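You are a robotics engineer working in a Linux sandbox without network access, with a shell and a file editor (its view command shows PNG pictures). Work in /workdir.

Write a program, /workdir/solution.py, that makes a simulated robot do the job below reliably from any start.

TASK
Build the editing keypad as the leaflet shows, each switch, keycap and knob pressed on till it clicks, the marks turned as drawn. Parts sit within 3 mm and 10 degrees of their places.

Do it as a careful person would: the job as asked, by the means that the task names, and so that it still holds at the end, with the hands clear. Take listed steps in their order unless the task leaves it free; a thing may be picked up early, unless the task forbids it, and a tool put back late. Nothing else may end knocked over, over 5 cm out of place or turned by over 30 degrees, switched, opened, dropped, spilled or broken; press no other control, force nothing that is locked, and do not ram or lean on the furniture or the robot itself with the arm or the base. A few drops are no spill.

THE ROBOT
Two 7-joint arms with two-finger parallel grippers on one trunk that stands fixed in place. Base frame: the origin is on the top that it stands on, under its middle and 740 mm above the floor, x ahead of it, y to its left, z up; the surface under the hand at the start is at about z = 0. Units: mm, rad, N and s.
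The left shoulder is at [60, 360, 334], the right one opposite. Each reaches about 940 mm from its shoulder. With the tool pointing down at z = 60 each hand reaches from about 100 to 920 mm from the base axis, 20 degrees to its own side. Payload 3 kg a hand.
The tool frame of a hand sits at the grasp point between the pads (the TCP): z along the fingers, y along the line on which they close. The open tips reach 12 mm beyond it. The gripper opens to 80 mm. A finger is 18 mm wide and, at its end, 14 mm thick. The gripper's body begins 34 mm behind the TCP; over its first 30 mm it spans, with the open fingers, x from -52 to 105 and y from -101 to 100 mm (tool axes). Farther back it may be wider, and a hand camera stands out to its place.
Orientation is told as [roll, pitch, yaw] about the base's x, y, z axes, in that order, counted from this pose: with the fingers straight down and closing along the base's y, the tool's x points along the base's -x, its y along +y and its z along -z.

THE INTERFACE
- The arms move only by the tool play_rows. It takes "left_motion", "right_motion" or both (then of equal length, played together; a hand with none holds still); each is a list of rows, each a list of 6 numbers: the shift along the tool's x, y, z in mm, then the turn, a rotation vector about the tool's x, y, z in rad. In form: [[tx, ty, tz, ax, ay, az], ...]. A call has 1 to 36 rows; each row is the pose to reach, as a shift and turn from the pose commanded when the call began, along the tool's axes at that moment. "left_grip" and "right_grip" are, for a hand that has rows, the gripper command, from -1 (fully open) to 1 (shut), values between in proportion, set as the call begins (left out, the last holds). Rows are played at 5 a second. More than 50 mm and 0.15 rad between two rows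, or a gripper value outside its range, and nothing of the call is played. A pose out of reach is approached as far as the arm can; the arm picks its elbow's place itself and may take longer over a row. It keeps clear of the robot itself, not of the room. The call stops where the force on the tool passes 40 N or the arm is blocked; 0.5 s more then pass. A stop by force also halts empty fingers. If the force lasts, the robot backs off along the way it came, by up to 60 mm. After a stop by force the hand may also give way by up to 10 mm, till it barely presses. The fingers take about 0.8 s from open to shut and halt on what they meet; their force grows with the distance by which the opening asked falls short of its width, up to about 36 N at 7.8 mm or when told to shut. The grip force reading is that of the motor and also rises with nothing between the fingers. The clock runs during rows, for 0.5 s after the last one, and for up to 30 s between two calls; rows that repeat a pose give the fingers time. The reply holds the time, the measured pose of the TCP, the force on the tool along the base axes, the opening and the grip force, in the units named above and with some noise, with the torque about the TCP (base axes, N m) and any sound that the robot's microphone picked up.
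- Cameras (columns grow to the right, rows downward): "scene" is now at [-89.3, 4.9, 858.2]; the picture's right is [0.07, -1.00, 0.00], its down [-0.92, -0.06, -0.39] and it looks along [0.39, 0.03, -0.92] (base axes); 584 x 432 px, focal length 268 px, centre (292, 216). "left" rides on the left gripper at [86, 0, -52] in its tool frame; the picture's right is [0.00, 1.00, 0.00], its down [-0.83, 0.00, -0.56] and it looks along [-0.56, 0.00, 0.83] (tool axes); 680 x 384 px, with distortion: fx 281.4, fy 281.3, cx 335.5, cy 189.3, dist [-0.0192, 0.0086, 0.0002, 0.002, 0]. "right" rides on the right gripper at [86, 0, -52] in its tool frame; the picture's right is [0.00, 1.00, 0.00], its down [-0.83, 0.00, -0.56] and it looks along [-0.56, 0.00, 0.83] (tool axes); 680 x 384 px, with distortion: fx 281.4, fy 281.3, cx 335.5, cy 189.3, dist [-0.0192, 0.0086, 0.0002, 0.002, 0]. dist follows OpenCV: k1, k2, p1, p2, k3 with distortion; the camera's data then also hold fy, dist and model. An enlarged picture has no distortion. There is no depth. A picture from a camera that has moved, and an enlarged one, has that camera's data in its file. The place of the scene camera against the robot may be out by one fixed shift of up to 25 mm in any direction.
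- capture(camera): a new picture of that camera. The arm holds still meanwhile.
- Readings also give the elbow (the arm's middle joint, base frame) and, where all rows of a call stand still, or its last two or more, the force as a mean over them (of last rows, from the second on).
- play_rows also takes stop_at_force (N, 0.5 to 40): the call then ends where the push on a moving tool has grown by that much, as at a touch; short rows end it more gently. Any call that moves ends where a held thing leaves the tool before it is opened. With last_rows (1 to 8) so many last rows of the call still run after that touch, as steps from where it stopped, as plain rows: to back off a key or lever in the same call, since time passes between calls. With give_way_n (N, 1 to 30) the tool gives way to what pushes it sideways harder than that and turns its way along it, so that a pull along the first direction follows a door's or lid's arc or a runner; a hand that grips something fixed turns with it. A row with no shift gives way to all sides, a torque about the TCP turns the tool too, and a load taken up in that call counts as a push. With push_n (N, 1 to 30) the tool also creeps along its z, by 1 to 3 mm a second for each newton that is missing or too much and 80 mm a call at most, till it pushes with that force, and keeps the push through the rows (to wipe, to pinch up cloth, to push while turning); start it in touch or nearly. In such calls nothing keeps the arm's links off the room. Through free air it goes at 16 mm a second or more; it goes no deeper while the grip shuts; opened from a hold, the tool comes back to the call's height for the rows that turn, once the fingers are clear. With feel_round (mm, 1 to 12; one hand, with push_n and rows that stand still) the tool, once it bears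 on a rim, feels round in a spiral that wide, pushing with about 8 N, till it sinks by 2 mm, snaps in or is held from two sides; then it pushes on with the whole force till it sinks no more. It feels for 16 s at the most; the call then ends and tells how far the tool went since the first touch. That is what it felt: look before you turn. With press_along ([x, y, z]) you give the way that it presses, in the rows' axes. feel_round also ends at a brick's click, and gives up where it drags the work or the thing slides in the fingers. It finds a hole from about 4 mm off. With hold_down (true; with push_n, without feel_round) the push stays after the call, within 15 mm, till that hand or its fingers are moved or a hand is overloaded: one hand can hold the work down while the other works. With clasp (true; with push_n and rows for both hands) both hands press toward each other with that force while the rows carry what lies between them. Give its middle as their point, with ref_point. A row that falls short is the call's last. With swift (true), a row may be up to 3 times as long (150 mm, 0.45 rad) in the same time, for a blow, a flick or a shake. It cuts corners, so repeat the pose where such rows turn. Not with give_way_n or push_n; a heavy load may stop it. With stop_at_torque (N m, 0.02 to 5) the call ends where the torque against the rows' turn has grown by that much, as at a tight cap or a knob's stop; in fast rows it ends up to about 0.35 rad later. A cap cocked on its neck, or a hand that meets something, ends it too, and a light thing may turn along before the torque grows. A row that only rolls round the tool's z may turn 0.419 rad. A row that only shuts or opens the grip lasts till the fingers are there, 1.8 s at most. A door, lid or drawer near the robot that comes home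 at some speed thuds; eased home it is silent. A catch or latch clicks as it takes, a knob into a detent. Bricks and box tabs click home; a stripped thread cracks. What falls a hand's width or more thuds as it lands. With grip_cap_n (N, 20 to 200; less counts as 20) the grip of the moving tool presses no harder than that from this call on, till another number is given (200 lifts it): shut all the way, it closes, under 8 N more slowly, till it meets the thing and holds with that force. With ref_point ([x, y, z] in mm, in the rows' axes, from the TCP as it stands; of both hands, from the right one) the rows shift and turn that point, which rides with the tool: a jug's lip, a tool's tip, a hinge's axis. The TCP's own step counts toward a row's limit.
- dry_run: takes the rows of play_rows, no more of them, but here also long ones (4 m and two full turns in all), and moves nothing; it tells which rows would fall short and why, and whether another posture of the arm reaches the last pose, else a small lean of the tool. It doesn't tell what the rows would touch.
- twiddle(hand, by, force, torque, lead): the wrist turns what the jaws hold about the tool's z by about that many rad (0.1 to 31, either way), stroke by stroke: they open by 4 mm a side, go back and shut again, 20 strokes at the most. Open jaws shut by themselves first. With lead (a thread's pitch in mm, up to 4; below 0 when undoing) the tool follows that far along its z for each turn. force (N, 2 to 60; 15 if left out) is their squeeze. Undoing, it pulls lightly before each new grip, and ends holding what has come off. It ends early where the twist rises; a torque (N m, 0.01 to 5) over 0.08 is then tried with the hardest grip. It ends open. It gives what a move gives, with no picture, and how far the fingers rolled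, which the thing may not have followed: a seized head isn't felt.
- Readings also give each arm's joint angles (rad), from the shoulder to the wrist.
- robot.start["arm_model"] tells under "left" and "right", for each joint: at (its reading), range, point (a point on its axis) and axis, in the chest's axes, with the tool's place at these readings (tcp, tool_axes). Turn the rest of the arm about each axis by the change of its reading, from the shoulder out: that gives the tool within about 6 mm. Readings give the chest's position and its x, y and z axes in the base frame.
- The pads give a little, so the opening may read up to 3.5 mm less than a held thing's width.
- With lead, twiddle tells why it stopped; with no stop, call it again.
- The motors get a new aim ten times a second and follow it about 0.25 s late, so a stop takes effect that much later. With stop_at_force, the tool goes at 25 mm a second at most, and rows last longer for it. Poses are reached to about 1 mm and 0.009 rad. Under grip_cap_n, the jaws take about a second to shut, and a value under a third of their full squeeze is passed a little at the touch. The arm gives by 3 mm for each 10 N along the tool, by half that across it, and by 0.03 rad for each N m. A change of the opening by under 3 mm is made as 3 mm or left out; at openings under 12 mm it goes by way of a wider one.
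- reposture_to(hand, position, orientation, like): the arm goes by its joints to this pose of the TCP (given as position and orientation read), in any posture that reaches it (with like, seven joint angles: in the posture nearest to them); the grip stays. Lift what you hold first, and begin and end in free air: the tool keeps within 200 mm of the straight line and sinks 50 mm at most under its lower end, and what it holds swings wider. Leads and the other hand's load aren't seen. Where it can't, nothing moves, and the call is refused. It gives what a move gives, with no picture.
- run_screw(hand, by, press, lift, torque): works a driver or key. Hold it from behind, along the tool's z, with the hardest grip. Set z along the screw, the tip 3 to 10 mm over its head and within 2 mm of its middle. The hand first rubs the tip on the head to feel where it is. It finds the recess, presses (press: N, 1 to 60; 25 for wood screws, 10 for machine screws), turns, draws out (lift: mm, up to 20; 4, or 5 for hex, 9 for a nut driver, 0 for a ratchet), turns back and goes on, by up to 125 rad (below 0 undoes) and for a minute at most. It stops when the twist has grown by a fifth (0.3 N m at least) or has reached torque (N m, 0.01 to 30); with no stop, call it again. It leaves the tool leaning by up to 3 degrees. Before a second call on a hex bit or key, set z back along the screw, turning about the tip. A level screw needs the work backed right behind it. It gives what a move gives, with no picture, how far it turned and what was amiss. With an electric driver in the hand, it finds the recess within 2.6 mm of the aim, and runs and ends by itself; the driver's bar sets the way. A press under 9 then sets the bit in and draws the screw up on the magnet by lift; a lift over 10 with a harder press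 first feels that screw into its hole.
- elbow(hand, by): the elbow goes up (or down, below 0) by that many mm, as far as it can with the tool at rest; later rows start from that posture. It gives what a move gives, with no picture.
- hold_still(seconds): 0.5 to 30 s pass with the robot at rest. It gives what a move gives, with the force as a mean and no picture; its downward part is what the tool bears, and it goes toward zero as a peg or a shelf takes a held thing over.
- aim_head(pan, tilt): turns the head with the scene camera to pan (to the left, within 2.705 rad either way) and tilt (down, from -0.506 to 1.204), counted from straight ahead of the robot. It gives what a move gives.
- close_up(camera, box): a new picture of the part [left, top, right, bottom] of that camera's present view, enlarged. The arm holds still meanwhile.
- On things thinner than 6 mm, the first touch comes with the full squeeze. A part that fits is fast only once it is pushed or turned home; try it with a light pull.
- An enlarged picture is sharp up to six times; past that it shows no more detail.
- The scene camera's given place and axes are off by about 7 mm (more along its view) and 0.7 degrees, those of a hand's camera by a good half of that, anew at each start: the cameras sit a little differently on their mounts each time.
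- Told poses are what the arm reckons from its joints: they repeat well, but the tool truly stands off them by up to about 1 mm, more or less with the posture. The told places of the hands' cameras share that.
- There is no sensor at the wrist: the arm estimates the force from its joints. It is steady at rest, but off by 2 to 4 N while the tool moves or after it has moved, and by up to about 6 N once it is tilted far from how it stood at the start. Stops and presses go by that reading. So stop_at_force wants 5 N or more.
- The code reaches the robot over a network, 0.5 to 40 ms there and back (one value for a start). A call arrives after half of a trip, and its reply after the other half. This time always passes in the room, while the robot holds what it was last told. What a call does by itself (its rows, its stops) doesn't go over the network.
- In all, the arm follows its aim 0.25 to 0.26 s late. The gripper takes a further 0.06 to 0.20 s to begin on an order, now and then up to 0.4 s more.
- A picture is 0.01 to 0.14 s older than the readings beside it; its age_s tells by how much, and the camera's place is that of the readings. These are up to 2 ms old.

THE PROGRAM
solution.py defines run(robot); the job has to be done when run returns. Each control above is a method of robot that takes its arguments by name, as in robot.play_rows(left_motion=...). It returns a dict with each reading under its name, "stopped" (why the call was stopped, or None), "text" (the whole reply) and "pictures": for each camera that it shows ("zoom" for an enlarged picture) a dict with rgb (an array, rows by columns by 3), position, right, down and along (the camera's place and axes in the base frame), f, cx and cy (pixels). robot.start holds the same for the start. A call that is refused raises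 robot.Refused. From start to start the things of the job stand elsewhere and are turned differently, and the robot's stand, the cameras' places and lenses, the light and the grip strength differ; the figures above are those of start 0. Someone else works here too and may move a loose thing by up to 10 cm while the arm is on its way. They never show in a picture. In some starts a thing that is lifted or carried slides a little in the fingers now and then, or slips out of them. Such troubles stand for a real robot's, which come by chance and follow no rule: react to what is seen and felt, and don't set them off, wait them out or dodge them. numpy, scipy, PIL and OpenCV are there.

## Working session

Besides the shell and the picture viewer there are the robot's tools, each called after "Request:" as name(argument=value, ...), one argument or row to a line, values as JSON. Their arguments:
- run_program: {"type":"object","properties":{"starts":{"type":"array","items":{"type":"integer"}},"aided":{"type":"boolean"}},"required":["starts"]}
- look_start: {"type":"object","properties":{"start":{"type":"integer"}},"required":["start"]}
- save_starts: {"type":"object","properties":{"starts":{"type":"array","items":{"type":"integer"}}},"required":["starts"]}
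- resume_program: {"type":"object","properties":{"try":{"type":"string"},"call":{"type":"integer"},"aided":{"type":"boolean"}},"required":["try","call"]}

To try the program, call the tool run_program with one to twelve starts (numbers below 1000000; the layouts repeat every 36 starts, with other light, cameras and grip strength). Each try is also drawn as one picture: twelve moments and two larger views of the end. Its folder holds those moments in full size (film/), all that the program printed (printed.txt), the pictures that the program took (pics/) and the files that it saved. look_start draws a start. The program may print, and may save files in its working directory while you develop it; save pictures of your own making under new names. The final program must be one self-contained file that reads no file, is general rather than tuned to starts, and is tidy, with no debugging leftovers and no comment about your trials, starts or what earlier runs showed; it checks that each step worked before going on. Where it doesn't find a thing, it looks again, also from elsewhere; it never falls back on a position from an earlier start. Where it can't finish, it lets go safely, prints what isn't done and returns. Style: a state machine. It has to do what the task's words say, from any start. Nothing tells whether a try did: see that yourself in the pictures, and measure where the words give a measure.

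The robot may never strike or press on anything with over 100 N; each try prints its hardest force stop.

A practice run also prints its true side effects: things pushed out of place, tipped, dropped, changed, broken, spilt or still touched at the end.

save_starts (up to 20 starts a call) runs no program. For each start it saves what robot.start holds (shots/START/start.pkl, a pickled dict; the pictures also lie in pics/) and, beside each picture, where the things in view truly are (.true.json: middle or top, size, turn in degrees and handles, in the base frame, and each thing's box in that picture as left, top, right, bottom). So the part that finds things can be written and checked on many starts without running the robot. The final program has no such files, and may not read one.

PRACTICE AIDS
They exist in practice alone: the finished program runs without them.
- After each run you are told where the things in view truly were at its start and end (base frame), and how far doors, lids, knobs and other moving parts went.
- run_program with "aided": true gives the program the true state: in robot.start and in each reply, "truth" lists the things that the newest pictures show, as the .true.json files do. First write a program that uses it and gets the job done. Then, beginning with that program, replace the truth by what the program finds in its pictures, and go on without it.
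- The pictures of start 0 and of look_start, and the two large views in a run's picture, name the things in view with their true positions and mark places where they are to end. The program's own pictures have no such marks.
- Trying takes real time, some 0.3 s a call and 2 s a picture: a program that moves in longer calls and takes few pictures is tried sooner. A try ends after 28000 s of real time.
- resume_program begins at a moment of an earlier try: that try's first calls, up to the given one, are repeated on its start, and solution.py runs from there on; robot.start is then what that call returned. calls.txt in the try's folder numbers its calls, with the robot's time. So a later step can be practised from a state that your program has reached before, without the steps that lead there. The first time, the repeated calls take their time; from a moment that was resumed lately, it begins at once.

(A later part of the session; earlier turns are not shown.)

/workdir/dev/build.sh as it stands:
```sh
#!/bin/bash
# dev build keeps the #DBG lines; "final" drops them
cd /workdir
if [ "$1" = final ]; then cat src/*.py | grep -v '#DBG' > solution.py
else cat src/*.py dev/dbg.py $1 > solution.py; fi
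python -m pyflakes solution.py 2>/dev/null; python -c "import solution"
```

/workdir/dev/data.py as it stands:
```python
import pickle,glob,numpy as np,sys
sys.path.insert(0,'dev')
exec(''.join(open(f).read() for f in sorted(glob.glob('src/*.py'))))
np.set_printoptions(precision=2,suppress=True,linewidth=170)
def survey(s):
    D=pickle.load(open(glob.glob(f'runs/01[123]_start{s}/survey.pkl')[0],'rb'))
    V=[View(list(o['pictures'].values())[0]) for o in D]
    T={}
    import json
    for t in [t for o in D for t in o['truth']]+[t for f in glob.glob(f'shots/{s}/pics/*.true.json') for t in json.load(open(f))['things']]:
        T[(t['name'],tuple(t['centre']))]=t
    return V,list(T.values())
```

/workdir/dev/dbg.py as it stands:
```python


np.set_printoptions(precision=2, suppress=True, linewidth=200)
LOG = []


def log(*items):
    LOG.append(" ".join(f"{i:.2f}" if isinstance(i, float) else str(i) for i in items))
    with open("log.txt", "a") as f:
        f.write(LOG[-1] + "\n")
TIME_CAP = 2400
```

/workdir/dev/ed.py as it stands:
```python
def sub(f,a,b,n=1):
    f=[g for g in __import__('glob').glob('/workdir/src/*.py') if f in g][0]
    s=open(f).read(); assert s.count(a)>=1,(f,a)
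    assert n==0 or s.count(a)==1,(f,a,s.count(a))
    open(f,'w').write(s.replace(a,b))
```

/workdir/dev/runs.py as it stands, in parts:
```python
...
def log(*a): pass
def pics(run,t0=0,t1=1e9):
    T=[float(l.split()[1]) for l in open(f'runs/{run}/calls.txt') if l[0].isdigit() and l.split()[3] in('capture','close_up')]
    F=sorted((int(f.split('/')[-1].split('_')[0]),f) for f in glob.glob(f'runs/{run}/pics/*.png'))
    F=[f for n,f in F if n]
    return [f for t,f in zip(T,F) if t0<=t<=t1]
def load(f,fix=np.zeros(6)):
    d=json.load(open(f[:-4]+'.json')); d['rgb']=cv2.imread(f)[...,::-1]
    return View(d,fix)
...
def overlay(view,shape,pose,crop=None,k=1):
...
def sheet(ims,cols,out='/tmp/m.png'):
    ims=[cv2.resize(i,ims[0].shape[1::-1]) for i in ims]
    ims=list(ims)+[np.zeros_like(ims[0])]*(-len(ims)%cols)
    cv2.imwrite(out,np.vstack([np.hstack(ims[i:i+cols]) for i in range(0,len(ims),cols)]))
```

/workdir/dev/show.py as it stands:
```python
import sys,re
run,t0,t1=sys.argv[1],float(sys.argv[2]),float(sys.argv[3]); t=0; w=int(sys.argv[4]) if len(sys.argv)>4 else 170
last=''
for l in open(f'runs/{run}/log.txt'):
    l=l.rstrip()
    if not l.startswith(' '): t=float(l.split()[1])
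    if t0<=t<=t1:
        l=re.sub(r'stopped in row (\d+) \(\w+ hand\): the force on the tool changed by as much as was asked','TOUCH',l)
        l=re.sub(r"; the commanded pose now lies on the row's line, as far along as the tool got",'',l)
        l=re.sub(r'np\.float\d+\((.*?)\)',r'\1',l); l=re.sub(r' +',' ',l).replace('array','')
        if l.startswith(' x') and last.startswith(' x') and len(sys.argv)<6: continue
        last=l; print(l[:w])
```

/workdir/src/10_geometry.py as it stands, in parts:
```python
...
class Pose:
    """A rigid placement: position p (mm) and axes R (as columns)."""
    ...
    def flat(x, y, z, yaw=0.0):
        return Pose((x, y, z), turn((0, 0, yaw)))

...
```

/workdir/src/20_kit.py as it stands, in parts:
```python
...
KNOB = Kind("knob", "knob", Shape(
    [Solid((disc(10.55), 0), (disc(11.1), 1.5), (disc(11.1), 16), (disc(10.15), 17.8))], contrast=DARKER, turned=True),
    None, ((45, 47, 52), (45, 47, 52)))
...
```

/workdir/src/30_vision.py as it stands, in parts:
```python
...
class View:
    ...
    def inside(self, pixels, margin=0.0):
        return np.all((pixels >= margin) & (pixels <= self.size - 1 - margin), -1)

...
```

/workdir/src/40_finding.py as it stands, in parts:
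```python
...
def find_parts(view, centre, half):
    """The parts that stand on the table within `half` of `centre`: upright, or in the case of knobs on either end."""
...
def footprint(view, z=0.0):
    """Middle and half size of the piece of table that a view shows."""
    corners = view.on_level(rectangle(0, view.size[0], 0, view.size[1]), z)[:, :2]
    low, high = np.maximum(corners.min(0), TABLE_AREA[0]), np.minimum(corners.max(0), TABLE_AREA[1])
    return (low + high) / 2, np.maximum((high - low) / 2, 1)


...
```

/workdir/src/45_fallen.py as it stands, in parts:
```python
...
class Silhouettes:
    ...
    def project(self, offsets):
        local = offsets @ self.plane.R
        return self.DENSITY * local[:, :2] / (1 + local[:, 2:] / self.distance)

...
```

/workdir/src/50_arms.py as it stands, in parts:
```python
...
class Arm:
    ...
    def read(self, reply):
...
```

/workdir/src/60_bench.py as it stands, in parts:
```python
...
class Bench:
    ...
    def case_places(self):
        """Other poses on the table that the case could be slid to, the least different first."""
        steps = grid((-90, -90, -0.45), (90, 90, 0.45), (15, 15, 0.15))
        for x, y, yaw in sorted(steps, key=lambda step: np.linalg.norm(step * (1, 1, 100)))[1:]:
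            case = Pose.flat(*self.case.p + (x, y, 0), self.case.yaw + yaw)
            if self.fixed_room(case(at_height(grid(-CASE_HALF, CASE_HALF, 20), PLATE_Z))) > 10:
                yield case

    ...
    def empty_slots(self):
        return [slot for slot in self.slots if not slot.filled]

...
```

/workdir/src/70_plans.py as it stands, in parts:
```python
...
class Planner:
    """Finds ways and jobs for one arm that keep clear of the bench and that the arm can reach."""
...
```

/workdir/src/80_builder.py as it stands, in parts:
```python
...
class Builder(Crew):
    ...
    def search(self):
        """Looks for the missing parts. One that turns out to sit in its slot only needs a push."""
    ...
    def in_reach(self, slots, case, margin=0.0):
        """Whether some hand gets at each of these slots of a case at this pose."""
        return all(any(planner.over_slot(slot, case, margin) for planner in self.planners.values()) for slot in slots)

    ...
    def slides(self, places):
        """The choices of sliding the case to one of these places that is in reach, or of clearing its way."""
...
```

```bash
cd /workdir; python dev/show.py 045_start58 975 1033 220 all | grep -v "odd\|creep\|fix\|agreed" | head -40;  python dev/show.py 045_start58 1040 1090 220 all | grep -v "odd\|creep\|fix\|agreed\| case \[1" | head -40
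```

```text
choose 976.30
 x right [122.37 72.02 54.72 -2.35 0. ] 1 row 8, 9, 10 (row 8: the arm would meet the robot's body; short by 22.0 mm and 1.484 rad; another posture of the arm reaches the last pose)
 x right [122.37 72.02 54.72 -2.35 0. ] 3 row 10, 11, 12, 13, 14 (row 10: the arm would meet the robot's body; short by 0.0 mm and 0.942 rad; another posture of the arm reaches the last pose)
 x right [122.37 72.02 54.72 -2.35 0. ] 1 row 8, 9, 10 (row 8: the arm would meet the robot's body; short by 21.0 mm and 1.414 rad; another posture of the arm reaches the last pose)
 x right [122.37 72.02 54.72 -2.35 0. ] 3 row 10, 11, 12, 13, 14 (row 10: the arm would meet the robot's body; short by 0.0 mm and 0.873 rad; another posture of the arm reaches the last pose)
 stuck knob [402.37 263.42 8.9 ] 1256
survey 986.20
 case [185.45 103.87 1.43] -134.44 [-0.43 -0.06 1.21]
 parts [('knob', 81, -18), ('knob', 402, 263)] []
choose 1021.60
 JOB right case [125.94 71.95 41.5 0. 0. ] -> None [140.94 86.95 41.5 0. 0. ] 1
slide 1032.80
 case [186.04 104.13 0.41] -134.50 [ 0.59 0.26 -1.02]
choose 1040.30
 JOB right knob [ 82.32 -18.6 18.58 2.88 -0.5 ] -> None [250.25 -40.24 18.58 2.37 -0.5 ] 1
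approach 1065.20
 not there
lose 1078.70
choose 1078.70
slide 1087.20
 gripped -0.40 5.80
 case [201.62 118.08 0.22] -135.64 [ 0.01 -1.77 0.21]
```

```bash
cd /workdir; python - <<'E'
import sys; sys.path.insert(0,'dev')
from ed import sub
sub('80_','''        if not self.in_reach(bench.empty_slots(), bench.case):
            yield from self.slides(list(bench.case_places()))
        yield functools.partial(Planner.fitting, parts=wanted, slots=slots)
''','''        yield from self.slides_into_reach()
        yield functools.partial(Planner.fitting, parts=wanted, slots=slots)
        yield from self.slides_into_reach()  # a slot may just have proved to be out of reach
''')
sub('80_','''    def clearings(self, part):
''','''    def slides_into_reach(self):
        """The choices that bring the case to where the hands get at all its empty slots, if they don't now."""
        if not self.in_reach(self.bench.empty_slots(), self.bench.case):
            yield from self.slides(list(self.bench.case_places()))

    def clearings(self, part):
''')
E
dev/build.sh; cat > /tmp/z.py <<'E'
exec(open('/workdir/dev/runs.py').read())
run='045_start58'
L=open(f'runs/{run}/log.txt').read().splitlines()
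l=next(l for l in L if l.startswith('    scene')); n=[float(v) for v in re.findall(r'-?\d+\.?\d*',l)]
fix=np.r_[n[1:4],np.radians(n[4:7])]
ims=[]
for f in pics(run,986,1021):
    v=load(f,fix)
    if v.inside(v.project(np.array([81,-18,9.])),20):
        P=find_parts(v,*footprint(v)); print(f,[(p.kind.name,p.middle.round(),round(p.score,2)) for p in P])
        ims.append(overlay(v,KNOB.shape,Pose.flat(81,-18,0,0)))
ims+= [cv2.imread(f) for f in pics(run,1065,1079)]
sheet(ims,2)
E
python /tmp/z.py
```

```text
(no output)
```

View /tmp/m.png

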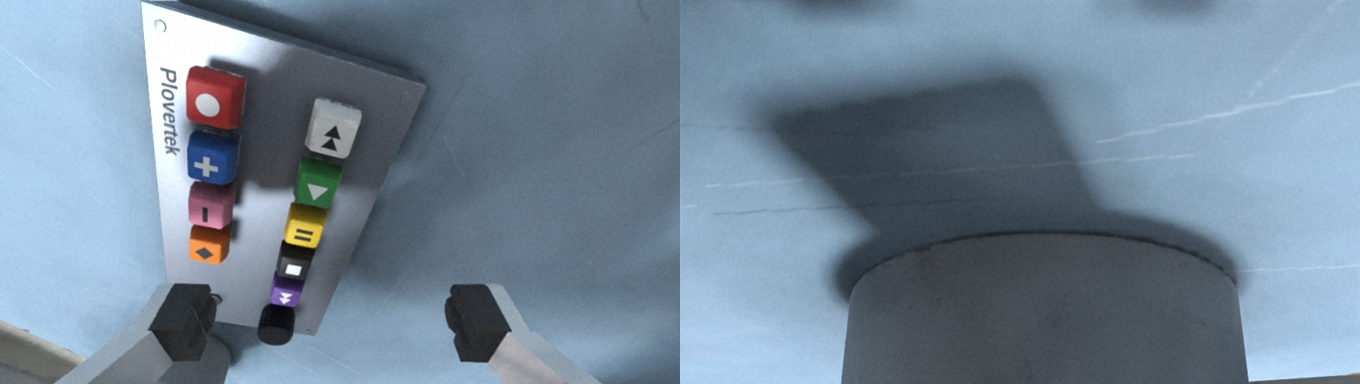

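```bash
cd /workdir; cat > /tmp/z.py <<'E'
import glob,re,collections,numpy as np
n=0
for d in sorted(glob.glob('runs/0[34]*_start*')):
    try: L=open(d+'/log.txt').read().splitlines()
    except: continue
    done=collections.Counter()
    for i,l in enumerate(L):
        if l.startswith('  JOB'): job=l
        if l.startswith('    after') and float(l.split()[-1])>0.6:
            m=re.search(r'-> (\w+ \w+)',job); done[m[1]]=1
        if l.startswith('    parts'):
            n+=1
            P=eval(l.split('parts')[1].split('] [')[0]+']')
            k=[p for p in P if p[0]=='knob']; s=[p for p in P if p[0]=='switc']
            if len(k)+sum(x.startswith('knob') for x in done)>2: print(d,'knobs',k)
            if len(s)+sum(x.startswith('switch') for x in done)>9: print(d,'switches',s)
print(n)
E
python /tmp/z.py | cut -c1-250
```

```text
runs/034_start162 knobs [('knob', 79, -17), ('knob', 248, -64), ('knob', 212, 494)]
runs/041_start259 knobs [('knob', 86, -18), ('knob', 353, -41), ('knob', 318, 95)]
runs/041_start268 knobs [('knob', 221, -107), ('knob', 353, 331), ('knob', 232, -98), ('knob', 365, 343)]
runs/045_start58 knobs [('knob', 81, -18), ('knob', 402, 263)]
199
```

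```bash
cd /workdir; python dev/show.py 045_start64 40 180 560 all | grep -v "^ x \|odd\|creep\|fix\|case\|agreed" | head -20; python dev/show.py 045_start56 40 300 560 all | grep -v "^ x \|odd\|creep\|fix\|case\|agreed" | head -14; cat > /tmp/z.py <<'E'
exec(open('/workdir/dev/runs.py').read())
ims=[]
for run,t0,t1 in (('045_start64',88,112),('045_start56',88,125)):
    F=pics(run,t0,t1); F=[f for f in F if json.load(open(f[:-4]+'.json'))['position'][2]<600]; print(F)
    ims+=[cv2.imread(f) for f in F[:4]]
sheet(ims,2)
E
python /tmp/z.py
```

```text
survey 45.90
 parts [('blue ', 174, -194), ('switc', 121, -118), ('switc', 150, -80), ('knob', 219, 292), ('switc', 114, 202), ('green', 297, -300), ('black', 269, -238), ('orang', 336, -183), ('knob', 310, -243), ('purpl', 384, -233), ('pink ', 361, -101), ('switc', 353, 63), ('switc', 372, -14), ('switc', 355, 162), ('red k', 528, -242), ('yello', 445, -11), ('switc', 423, 141), ('switc', 448, 287)] ['switch', 'white keycap']
choose 123.80
search 123.80
 suspects []
 suspects [(0.12, 236, 296, 8), (0.1, 92, 444, 8), (0.07, 148, 352, 8), (0.07, 80, 260, 8), (0.03, 136, 328, 8)]
 suspects [(0.14, 273, -43, 34), (0.12, 289, 12, 34), (0.1, 345, -103, 8), (0.09, 349, -99, 8), (0.09, 225, -139, 34), (0.07, 317, 44, 8)]
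 parts [('blue ', 174, -194), ('switc', 121, -118), ('switc', 150, -80), ('knob', 219, 292), ('switc', 114, 202), ('green', 297, -300), ('black', 269, -238), ('orang', 336, -183), ('knob', 310, -243), ('purpl', 384, -233), ('pink ', 361, -101), ('switc', 353, 63), ('switc', 372, -14), ('switc', 355, 162), ('red k', 528, -242), ('yello', 445, -11), ('switc', 423, 141), ('switc', 448, 287), ('switc', 90, -12)] ['white keycap']
 suspects [(0.32, 465, -81, 8), (0.2, 318, 249, 8), (0.2, 318, 250, 8), (0.17, 156, -398, 8), (0.16, 154, -398, 8), (0.16, 160, 420, 8)]
choose 176.50
 JOB right switch [372.37 -14.36 15.8 1.73 0. ] -> switch 1 [ 245.59 -120.11 39.77 1.64 0. ] 1
approach 176.50
 seen [-0.27 0.13 -0. ] 0.95
take 179.60
 gripped -0.30 14.40
survey 52.90
 parts [('yello', 101, -71), ('white', 133, -3), ('knob', 172, 118), ('switc', 193, 361), ('switc', 118, 140), ('red k', 318, -203), ('black', 250, 7), ('orang', 212, -102), ('purpl', 335, -70), ('pink ', 365, 33), ('switc', 302, -1), ('blue ', 203, 181), ('switc', 328, 326), ('switc', 210, 266), ('switc', 368, 333), ('green', 381, -34), ('knob', 500, -82), ('switc', 470, 202), ('switc', 425, 175)] ['switch']
choose 108.30
search 108.30
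 suspects []
 suspects [(0.2, 320, 400, 8), (0.12, 92, 444, 8), (0.08, 120, 304, 8), (0.07, 356, 348, 8), (0.07, 196, 368, 8), (0.05, 216, 276, 8)]
 examined [320. 400. 8.] [320. 400. 8.] [('switch', ([328.71, 401.73, 3.66]), -6.1, 116, 0.17)]
 suspects [(0.12, 318, 284, 8), (0.12, 238, 79, 34), (0.12, 318, 280, 8), (0.11, 310, 252, 34), (0.11, 330, 268, 8), (0.1, 186, 122, 8)]
 parts [('yello', 101, -71), ('white', 133, -3), ('switc', 193, 361), ('knob', 172, 118), ('switc', 118, 140), ('red k', 318, -203), ('black', 250, 7), ('orang', 212, -102), ('purpl', 335, -70), ('pink ', 365, 33), ('switc', 302, -1), ('blue ', 203, 181), ('switc', 328, 326), ('switc', 210, 266), ('switc', 368, 333), ('green', 381, -34), ('knob', 500, -82), ('switc', 425, 175), ('switc', 470, 202)] ['switch']
 suspects [(0.2, 317, 396, 8), (0.19, 315, 398, 8), (0.17, 156, -404, 8), (0.15, 155, -402, 8), (0.15, 321, 391, 8), (0.15, 323, 390, 8)]
 examined [ 156.18 -404.43 8. ] [ 156.18 -404.43 8. ] [('switch', ([ 145.22, -374.31, 11.84]), 3.5, 137, 0.16)]
choose 212.80
 JOB right switch [328.85 326.25 15.8 0.56 0. ] -> switch 1 [328.75 232.62 39.83 1.44 0. ] 1
approach 219.60
['runs/045_start64/pics/096_zoom.png', 'runs/045_start64/pics/103_zoom.png']
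['runs/045_start56/pics/097_zoom.png', 'runs/045_start56/pics/104_zoom.png', 'runs/045_start56/pics/107_zoom.png', 'runs/045_start56/pics/111_zoom.png', 'runs/045_start56/pics/114_zoom.png', 'runs/045_start56/pics/121_zoom.png']
```

View /tmp/m.png

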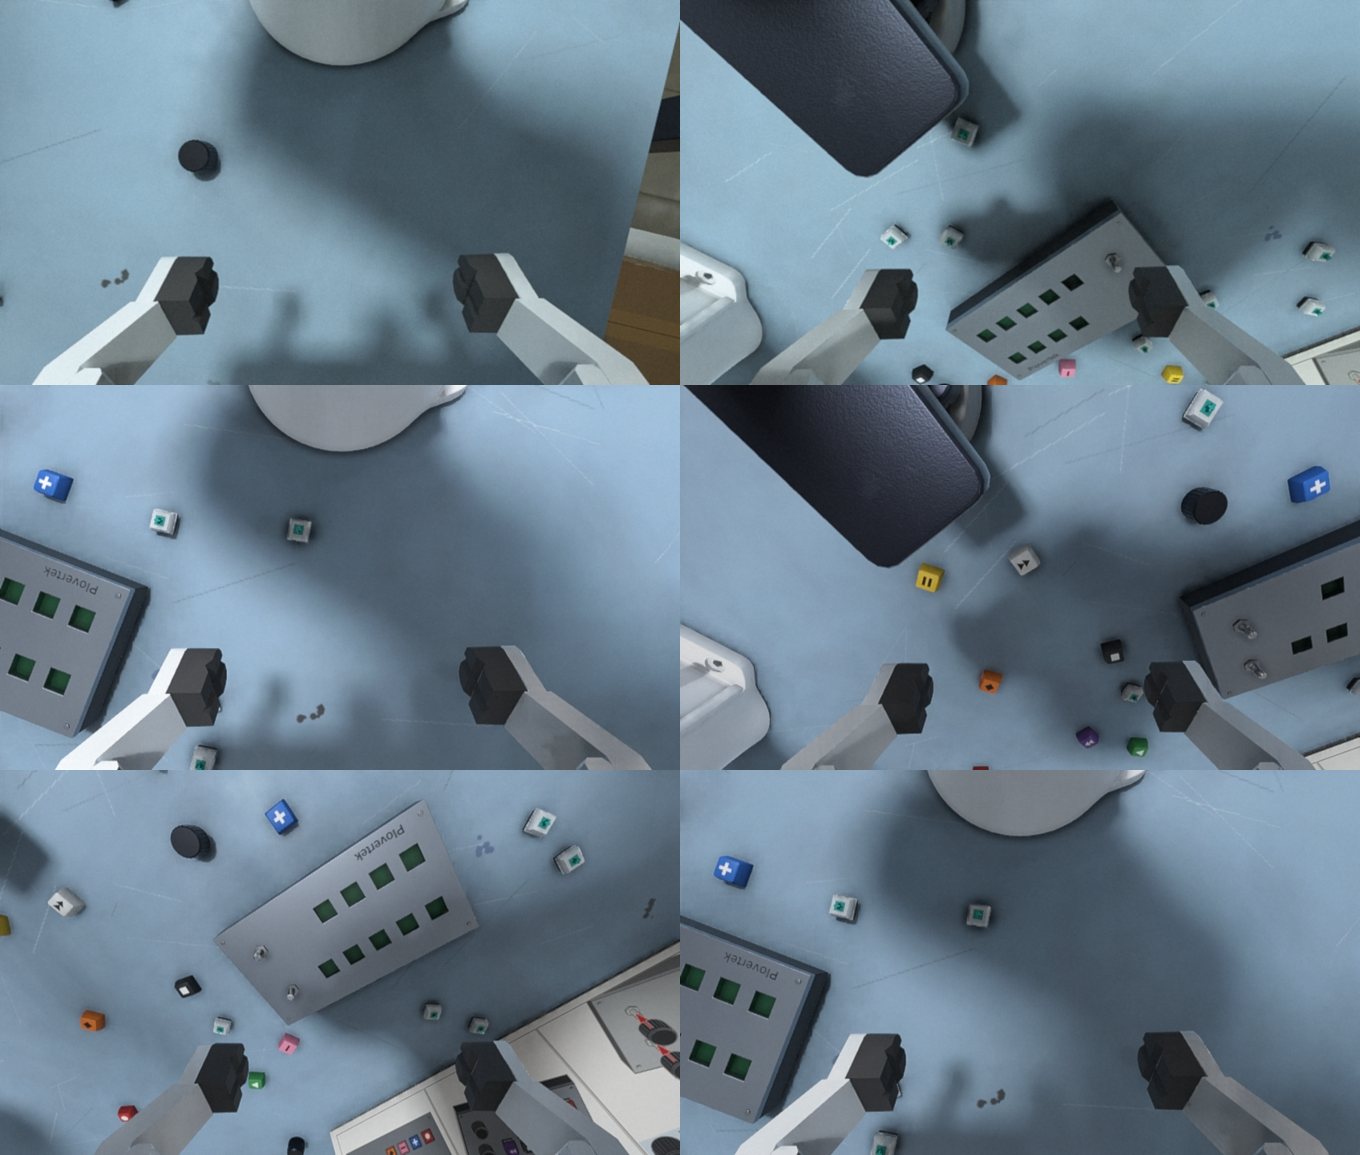

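```bash
cd /workdir; sed -n 1,66p src/30_vision.py; sed -n 1,60p src/10_geometry.py
```

```text
# ---------------------------------------------------------------- pictures

class View:
    """One picture with its camera. `fix` corrects the told place of the camera, along its own axes.
    `tool` is the pose of the hand that took it; `screens` are (solid, pose) pairs that block the view."""

    def __init__(self, picture, fix=np.zeros(6)):
        self.tool, self.screens = None, []
        self.image = np.asarray(picture["rgb"], np.float32)
        left, _, right = np.linalg.svd(np.array([picture["right"], picture["down"], picture["along"]]).T)
        self.told = Pose(picture["position"], left @ right)
        self.camera = self.told.nudged(fix)
        self.focal = np.array([picture["f"], picture.get("fy", picture["f"])])
        self.centre = np.array([picture["cx"], picture["cy"]]) - 0.5
        self.dist = picture.get("dist")
        self.size = np.array(self.image.shape[1::-1])

    def distort(self, xy):
        if self.dist is None:
            return xy
        k1, k2, p1, p2, k3 = self.dist
        x, y = np.clip(xy[..., 0], -2, 2), np.clip(xy[..., 1], -2, 2)
        r = x * x + y * y
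        gain = r * (k1 + r * (k2 + r * k3))
        return xy + np.stack([x * gain + 2 * p1 * x * y + p2 * (r + 2 * x * x),
                              y * gain + p1 * (r + 2 * y * y) + 2 * p2 * x * y], -1)

    def project(self, points):
        local = (np.asarray(points, float) - self.camera.p) @ self.camera.R
        return self.centre + self.focal * self.distort(local[..., :2] / np.maximum(local[..., 2:], 1e-3))

    def on_level(self, pixels, z):
        wanted = xy = (np.asarray(pixels, float) - self.centre) / self.focal
        for _ in range(4):
            xy = xy + wanted - self.distort(xy)
        return self.along_rays(self.camera(np.concatenate([xy, np.ones_like(xy[..., :1])], -1)), z)

    def along_rays(self, points, z):
        """The points moved along the lines of sight to this height."""
        rays = points - self.camera.p
        return self.camera.p + rays * (z - self.camera.p[2]) / np.minimum(rays[..., 2:], -1e-3)

    def inside(self, pixels, margin=0.0):
        return np.all((pixels >= margin) & (pixels <= self.size - 1 - margin), -1)

    def hidden(self, points, screens, grow=0.5):
        """Which of the points lie behind one of these screens."""
        behind, rays = np.zeros(len(points), bool), points - self.camera.p
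        rays /= np.linalg.norm(rays, axis=1, keepdims=True)
        for solid, place in screens:
            back, toward = place.inverse(), place(solid.middle) - self.camera.p
            near = toward @ toward - (rays @ toward) ** 2 < (solid.radius + 2 * grow) ** 2
            if near.any():
                behind[near] |= solid.hides(back(self.camera.p), back(points[near]), grow)
        return behind

    def scale(self, point):
        """Pixels per mm at a point."""
        return self.focal[0] / max(1.0, (point - self.camera.p) @ self.camera.R[:, 2])

    def sample(self, pixels, image=None):
        pixels = pixels.astype(np.float32)
        return cv2.remap(self.image if image is None else image, pixels[..., 0], pixels[..., 1],
                         cv2.INTER_LINEAR, borderMode=cv2.BORDER_REPLICATE)

    def flatten(self, pose, half, density):
import collections
import functools
import itertools

import cv2
import numpy as np
from scipy import ndimage
from scipy.optimize import least_squares
from scipy.spatial import ConvexHull
from scipy.spatial.transform import Rotation

# ---------------------------------------------------------------- geometry

QUARTER = np.pi / 2
UP = np.array([0.0, 0.0, 1.0])


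def wrap(angle, period=2 * np.pi):
    return (angle + period / 2) % period - period / 2


def turn(vector):
    return cv2.Rodrigues(np.asarray(vector, float))[0]


def turn_vector(matrix):
    return Rotation.from_matrix(matrix).as_rotvec()


class Pose:
    """A rigid placement: position p (mm) and axes R (as columns)."""

    def __init__(self, p=(0, 0, 0), R=None):
        self.p = np.array(p, float)
        self.R = np.eye(3) if R is None else R

    @staticmethod
    def flat(x, y, z, yaw=0.0):
        return Pose((x, y, z), turn((0, 0, yaw)))

    def __matmul__(self, other):
        return Pose(self.p + self.R @ other.p, self.R @ other.R)

    def __call__(self, points):
        return np.asarray(points, float) @ self.R.T + self.p

    def inverse(self):
        return Pose(-self.R.T @ self.p, self.R.T)

    def moved(self, shift):
        return Pose(self.p + shift, self.R)

    def nudged(self, step):
        """Shifted and turned along its own axes by a six-vector."""
        return self @ Pose(step[:3], turn(step[3:6]))

    def step_to(self, other):
        relative = self.inverse() @ other
        return np.r_[relative.p, turn_vector(relative.R)]
```

```bash
cd /workdir && ls src dev && wc -l src/*.py && cat dev/build.sh
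```

```text
dev:
base.py
brief.py
build.sh
cal0.npy
collect.py
data.py
dbg.py
drops.py
ed.py
eval_fallen.py
eval_hand.py
eval_held.py
eval_parts.py
exp.py
fallen.py
inhand.py
mont.py
offline.py
reach_min.py
refit.py
runs.py
show.py
stops.py
survey_run.py
t1.py
t2.py
t3.py
t4.py
t5.py
t_bore.py
t_calib.py
vis.py
x_drag.py
x_drop.py
x_flip.py
x_grip.py
x_lookup.py
x_nudge.py
x_reach.py
x_reach2.py
x_reach3.py

src:
10_geometry.py
20_kit.py
30_vision.py
40_finding.py
45_fallen.py
50_arms.py
60_bench.py
70_plans.py
75_crew.py
80_builder.py
   137 src/10_geometry.py
   118 src/20_kit.py
   176 src/30_vision.py
   250 src/40_finding.py
    92 src/45_fallen.py
   284 src/50_arms.py
   236 src/60_bench.py
   254 src/70_plans.py
   211 src/75_crew.py
   452 src/80_builder.py
  2210 total
#!/bin/bash
# dev build keeps the #DBG lines; "final" drops them
cd /workdir
if [ "$1" = final ]; then cat src/*.py | grep -v '#DBG' > solution.py
else cat src/*.py dev/dbg.py $1 > solution.py; fi
python -m pyflakes solution.py 2>/dev/null; python -c "import solution"
```

```bash
cd /workdir && cat src/10_geometry.py src/20_kit.py
```

```text
import collections
import functools
import itertools

import cv2
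import numpy as np
from scipy import ndimage
from scipy.optimize import least_squares
from scipy.spatial import ConvexHull
from scipy.spatial.transform import Rotation

# ---------------------------------------------------------------- geometry

QUARTER = np.pi / 2
UP = np.array([0.0, 0.0, 1.0])


def wrap(angle, period=2 * np.pi):
    return (angle + period / 2) % period - period / 2


def turn(vector):
    return cv2.Rodrigues(np.asarray(vector, float))[0]


def turn_vector(matrix):
    return Rotation.from_matrix(matrix).as_rotvec()


class Pose:
    """A rigid placement: position p (mm) and axes R (as columns)."""

    def __init__(self, p=(0, 0, 0), R=None):
        self.p = np.array(p, float)
        self.R = np.eye(3) if R is None else R

    @staticmethod
    def flat(x, y, z, yaw=0.0):
        return Pose((x, y, z), turn((0, 0, yaw)))

    def __matmul__(self, other):
        return Pose(self.p + self.R @ other.p, self.R @ other.R)

    def __call__(self, points):
        return np.asarray(points, float) @ self.R.T + self.p

    def inverse(self):
        return Pose(-self.R.T @ self.p, self.R.T)

    def moved(self, shift):
        return Pose(self.p + shift, self.R)

    def nudged(self, step):
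        """Shifted and turned along its own axes by a six-vector."""
        return self @ Pose(step[:3], turn(step[3:6]))

    def step_to(self, other):
        relative = self.inverse() @ other
        return np.r_[relative.p, turn_vector(relative.R)]

    @property
    def yaw(self):
        return float(np.arctan2(-self.R[0, 1], self.R[1, 1]))

    @property
    def tilt(self):
        return float(np.arccos(min(1.0, abs(self.R[2, 2]))))


def apart(one, other, radius=80.0):
    """How far, at the most, points within `radius` of the origin of a pose lie from those of another."""
    step = one.step_to(other)
    return np.linalg.norm(step[:3]) + radius * np.linalg.norm(step[3:])


TOOL_DOWN = np.diag([-1.0, 1.0, -1.0])


def tool_pose(position, yaw, pitch=0.0):
    return Pose(position, turn((0, 0, yaw)) @ turn((0, pitch, 0)) @ TOOL_DOWN)


def rectangle(x0, x1, y0, y1):
    return np.array([(x0, y0), (x1, y0), (x1, y1), (x0, y1)], float)


def square(half):
    return rectangle(-half, half, -half, half)


def disc(radius, sides=24):
    angles = np.arange(sides) * 2 * np.pi / sides
    return radius * np.stack([np.cos(angles), np.sin(angles)], 1)


def rounded(half, radius):
    corner = [half - radius + radius * np.array([np.cos(a), np.sin(a)]) for a in (0, QUARTER / 2, QUARTER)]
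    return np.vstack([np.array(corner) @ turn((0, 0, k * QUARTER))[:2, :2].T for k in range(4)])


def at_height(outline, z):
    return np.c_[outline, np.full(len(outline), z)]


def grid(low, high, spacing):
    counts = np.ceil(np.subtract(high, low) / spacing).astype(int) + 1
    axes = [np.linspace(*span) for span in zip(low, high, counts)]
    return np.stack(np.meshgrid(*axes), -1).reshape(-1, len(axes))


class Solid:
    """The convex body spanned by level outlines, given as (outline, height) pairs."""

    def __init__(self, *levels):
        self.points = np.vstack([at_height(outline, z) for outline, z in levels])
        self.planes = np.unique(ConvexHull(self.points).equations.round(6), axis=0)
        self.middle = self.points.mean(0)
        self.radius = np.linalg.norm(self.points - self.middle, axis=1).max()

    def gaps(self, points):
        """How far each point lies outside the body, at the least."""
        return (points @ self.planes[:, :3].T + self.planes[:, 3]).max(1)

    def gap(self, points):
        return float(self.gaps(points).min())

    def hides(self, eye, points, grow=-0.08):
        start = self.planes[:, :3] @ eye + self.planes[:, 3] - grow
        rate = (points - eye) @ self.planes[:, :3].T
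        crossing = -start / np.where(np.abs(rate) < 1e-9, 1e-9, rate)
        enter = np.where(rate < 0, crossing, -np.inf).max(1)
        leave = np.where(rate >= 0, crossing, np.inf).min(1)
        return (enter < leave) & (enter < 1) & (leave > 0)


def prism(outline, bottom, top):
    return Solid((outline, bottom), (outline, top))
# ---------------------------------------------------------------- the kit

DARKER, LIGHTER, TEALER, ANY = np.full(3, -0.58), np.full(3, 0.58), np.array([-0.95, -0.2, -0.2]), np.zeros(3)


class Shape:
    """What a camera sees of a thing: convex solids; flat marks, each a counter-clockwise outline with
    the way the colour changes on entering it (`contrast` is that for the solids); and covers, solids that
    only hide what lies behind them. A shape that is `turned` looks the same from all round its z axis."""

    def __init__(self, solids=(), marks=(), covers=(), spacing=0.5, contrast=ANY, turned=False):
        self.solids, self.marks, self.covers = list(solids), list(marks), list(covers)
        self.spacing, self.contrast, self.turned = spacing, contrast, turned


class Kind:
    """A kind of part: its shape, the turn after which it looks the same, and the colours of body and mark."""

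    def __init__(self, name, group, shape, period, colours):
        self.name, self.group, self.shape, self.period = name, group, shape, period
        self.colours = np.array(colours, float)
        self.face, self.top, self.width, self.tips = SIZES[group]
        self.points, self.middle = np.vstack([solid.points for solid in shape.solids]), self.top / 2 * UP
        self.blank = shape if group == "switch" else Shape(shape.solids, [UNDERSIDES[group]], turned=shape.turned)
        self.body = prism(square(self.width / 2) if period else disc(self.width / 2, 16), 0, self.top)


# Heights over the underside of a part's marked face and its top, its width, and where the finger tips hold it.
SIZES = {"switch": (12.0, 15.7, 15.7, 3.3), "keycap": (10.8, 10.8, 18.3, 0.8), "knob": (17.8, 17.8, 22.4, 4.0)}
UNDERSIDES = {"keycap": (at_height(square(2.2)[::-1], 0), DARKER), "knob": (at_height(disc(3.2, 12)[::-1], 0), DARKER)}
WHITE, INK = (255, 255, 255), (45, 43, 43)


def keycap(name, colours, quarters, *marks):
    skirt = rounded(9.15, 1.2)
    body = Solid((skirt, 0), (skirt, 3.35), (rounded(7.6, 1.8), 10), (rounded(6.8, 1.3), 10.5))
    contrast = LIGHTER if colours[1] is WHITE else DARKER
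    shape = Shape([body], [(at_height(np.array(mark, float), 10.8), contrast) for mark in marks])
    return Kind(name + " keycap", "keycap", shape, quarters * QUARTER, colours)


ARROWS = [np.array([(x, -3.22), (x + 4.93, 0), (x, 3.22)]) for x in (-4.93, 0)]
PLUS = [np.array([(4.45, -1.14), (4.45, 1.14), (1.14, 1.14)]) @ turn((0, 0, k * QUARTER))[:2, :2].T for k in range(4)]
# The keycaps in the leaflet's order, with their marks as drawn when the shafts are on the right.
KEYCAPS = [
    keycap("white", ((226, 228, 227), INK), 4, *[-arrow for arrow in ARROWS]),
    keycap("green", ((76, 148, 91), WHITE), 4, [(-3.2, -4.3), (4.5, 0), (-3.2, 4.3)]),
    keycap("yellow", ((231, 197, 72), INK), 2, rectangle(1, 3.35, -3.85, 3.85), rectangle(-3.35, -1, -3.85, 3.85)),
    keycap("black", ((52, 54, 56), WHITE), 1, square(3.43)),
    keycap("purple", ((116, 86, 157), WHITE), 4, *ARROWS),
    keycap("red", ((180, 62, 60), WHITE), 1, disc(3.93)),
    keycap("blue", ((60, 108, 183), WHITE), 1, np.vstack(PLUS)),
    keycap("pink", ((229, 150, 174), INK), 2, rectangle(-4.4, 4.4, -1.12, 1.12)),
    keycap("orange", ((218, 126, 61), INK), 1, disc(4.55, 4)),
]
SWITCH = Kind("switch", "switch", Shape(
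    [Solid((rounded(5.4, 0.4), 0), (rounded(6.9, 0.5), 1.75), (rounded(6.9, 0.5), 5.22)),
     Solid(*[(rounded(half, 0.7), z) for half, z in ((7.85, 5.22), (7.85, 6.25), (7.04, 10.3), (5.67, 11.9))]),
     prism(rectangle(-2.03, 2.03, -0.66, 0.66), 11.9, 15.7), prism(rectangle(-0.66, 0.66, -2.03, 2.03), 11.9, 15.7)],
    [(at_height(square(3.44), 11.95), TEALER)]), QUARTER, ((190, 200, 201), (40, 135, 128)))
KNOB = Kind("knob", "knob", Shape(
    [Solid((disc(10.55), 0), (disc(11.1), 1.5), (disc(11.1), 16), (disc(10.15), 17.8))], contrast=DARKER, turned=True),
    None, ((45, 47, 52), (45, 47, 52)))
KINDS = [SWITCH, KNOB] + KEYCAPS

# The case's frame lies on the table under its middle, x toward the shafts, y toward the longer row.
CASE_HALF = np.array([94.8, 52.4])
PLATE_Z, SHAFT_Z, SOCKET_PITCH = 24.0, 38.0, 25.0
SOCKETS = np.array([(-71.75 + SOCKET_PITCH * i, y) for y, count in ((21, 5), (-23, 4)) for i in range(count)], float)
SHAFTS = np.array([(67.25, 21), (67.25, -23)])
SOCKET_HALF = 7.13
CASE_RIM = rectangle(-CASE_HALF[0], CASE_HALF[0], -CASE_HALF[1], CASE_HALF[1])
CASE_BODY = prism(CASE_RIM, 0, PLATE_Z)
KEYPAD_BODY = prism(CASE_RIM * 1.04, 0, 45)  # with room for all that goes on the case
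CASE_WALLS = [prism(np.vstack([square(0.2) + CASE_RIM[k - end] for end in (0, 1)]), 0, PLATE_Z) for k in range(4)]
CASE_DETAILS = [prism(outline, PLATE_Z - 0.5, PLATE_Z) for outline in (
    *(square(SOCKET_HALF) + spot for spot in SOCKETS),
    *(square(2.5) + screw for screw in rectangle(-89, 89, -46.5, 46.5)),
    rectangle(-76, -37, -47, -40.5))]  # the maker's name
SHAFT_BODIES = [Solid((disc(6.2, 8) + spot, PLATE_Z), (disc(3.2, 8) + spot, SHAFT_Z)) for spot in SHAFTS]


class Slot:
    """The place of one part on the case. `rim` and `seat` are the heights of the part's underside
    when it first meets what it goes on, and when it has clicked home."""

    def __init__(self, name, kind, spot, rim, seat):
        self.name, self.kind, self.rim, self.home = name, kind, rim, Pose((*spot, seat))
        half = kind.width / 2 - 0.3
        self.cover = Solid((square(half) + spot, PLATE_Z), (square(half - 1.5) + spot, seat + kind.face - 0.6))
        self.filled = False


def make_slots():
    """The leaflet's steps: all switches, then all keycaps, then the knobs."""
    return ([Slot(f"switch {i + 1}", SWITCH, spot, PLATE_Z, 19.15) for i, spot in enumerate(SOCKETS)]
            + [Slot(kind.name, kind, spot, 34.9, 31.2) for kind, spot in zip(KEYCAPS, SOCKETS)]
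            + [Slot(f"knob {i + 1}", KNOB, spot, SHAFT_Z, 26.2) for i, spot in enumerate(SHAFTS)])


def case_shape(slots):
    """The case with the parts that are on it so far."""
    marks = [(at_height(CASE_RIM, PLATE_Z), ANY)]
    for spot, switch, cap in zip(SOCKETS, slots, slots[len(SOCKETS):]):
        top = cap if cap.filled else switch
        if top.filled:
            marks += [(top.home(outline), contrast) for outline, contrast in top.kind.shape.marks]
        else:
            marks.append((at_height(square(SOCKET_HALF) + spot, PLATE_Z), DARKER))
    return Shape([], marks, [slot.cover for slot in slots if slot.filled], spacing=1.2)


# The leaflet's frame lies on the table at the middle of its foot, x toward its back, where the wall is.
LEAFLET_HALF, LEAFLET_LEAN, LEAFLET_DEPTH, LEAFLET_HEIGHT = 210.0, 152.0, 192.0, 265.0
LEAFLET_RIM = np.array([(0, 1, 0), (0, -1, 0), (1, -1, 1), (1, 1, 1)]) * (LEAFLET_LEAN, LEAFLET_HALF, LEAFLET_HEIGHT)
LEAFLET = Shape([], [(LEAFLET_RIM, LIGHTER)], spacing=8.0)
LEAFLET_BODY = Solid((rectangle(0, LEAFLET_DEPTH + 30, -LEAFLET_HALF, LEAFLET_HALF), 0),
                     (rectangle(LEAFLET_LEAN, LEAFLET_DEPTH + 30, -LEAFLET_HALF, LEAFLET_HALF), LEAFLET_HEIGHT))
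```

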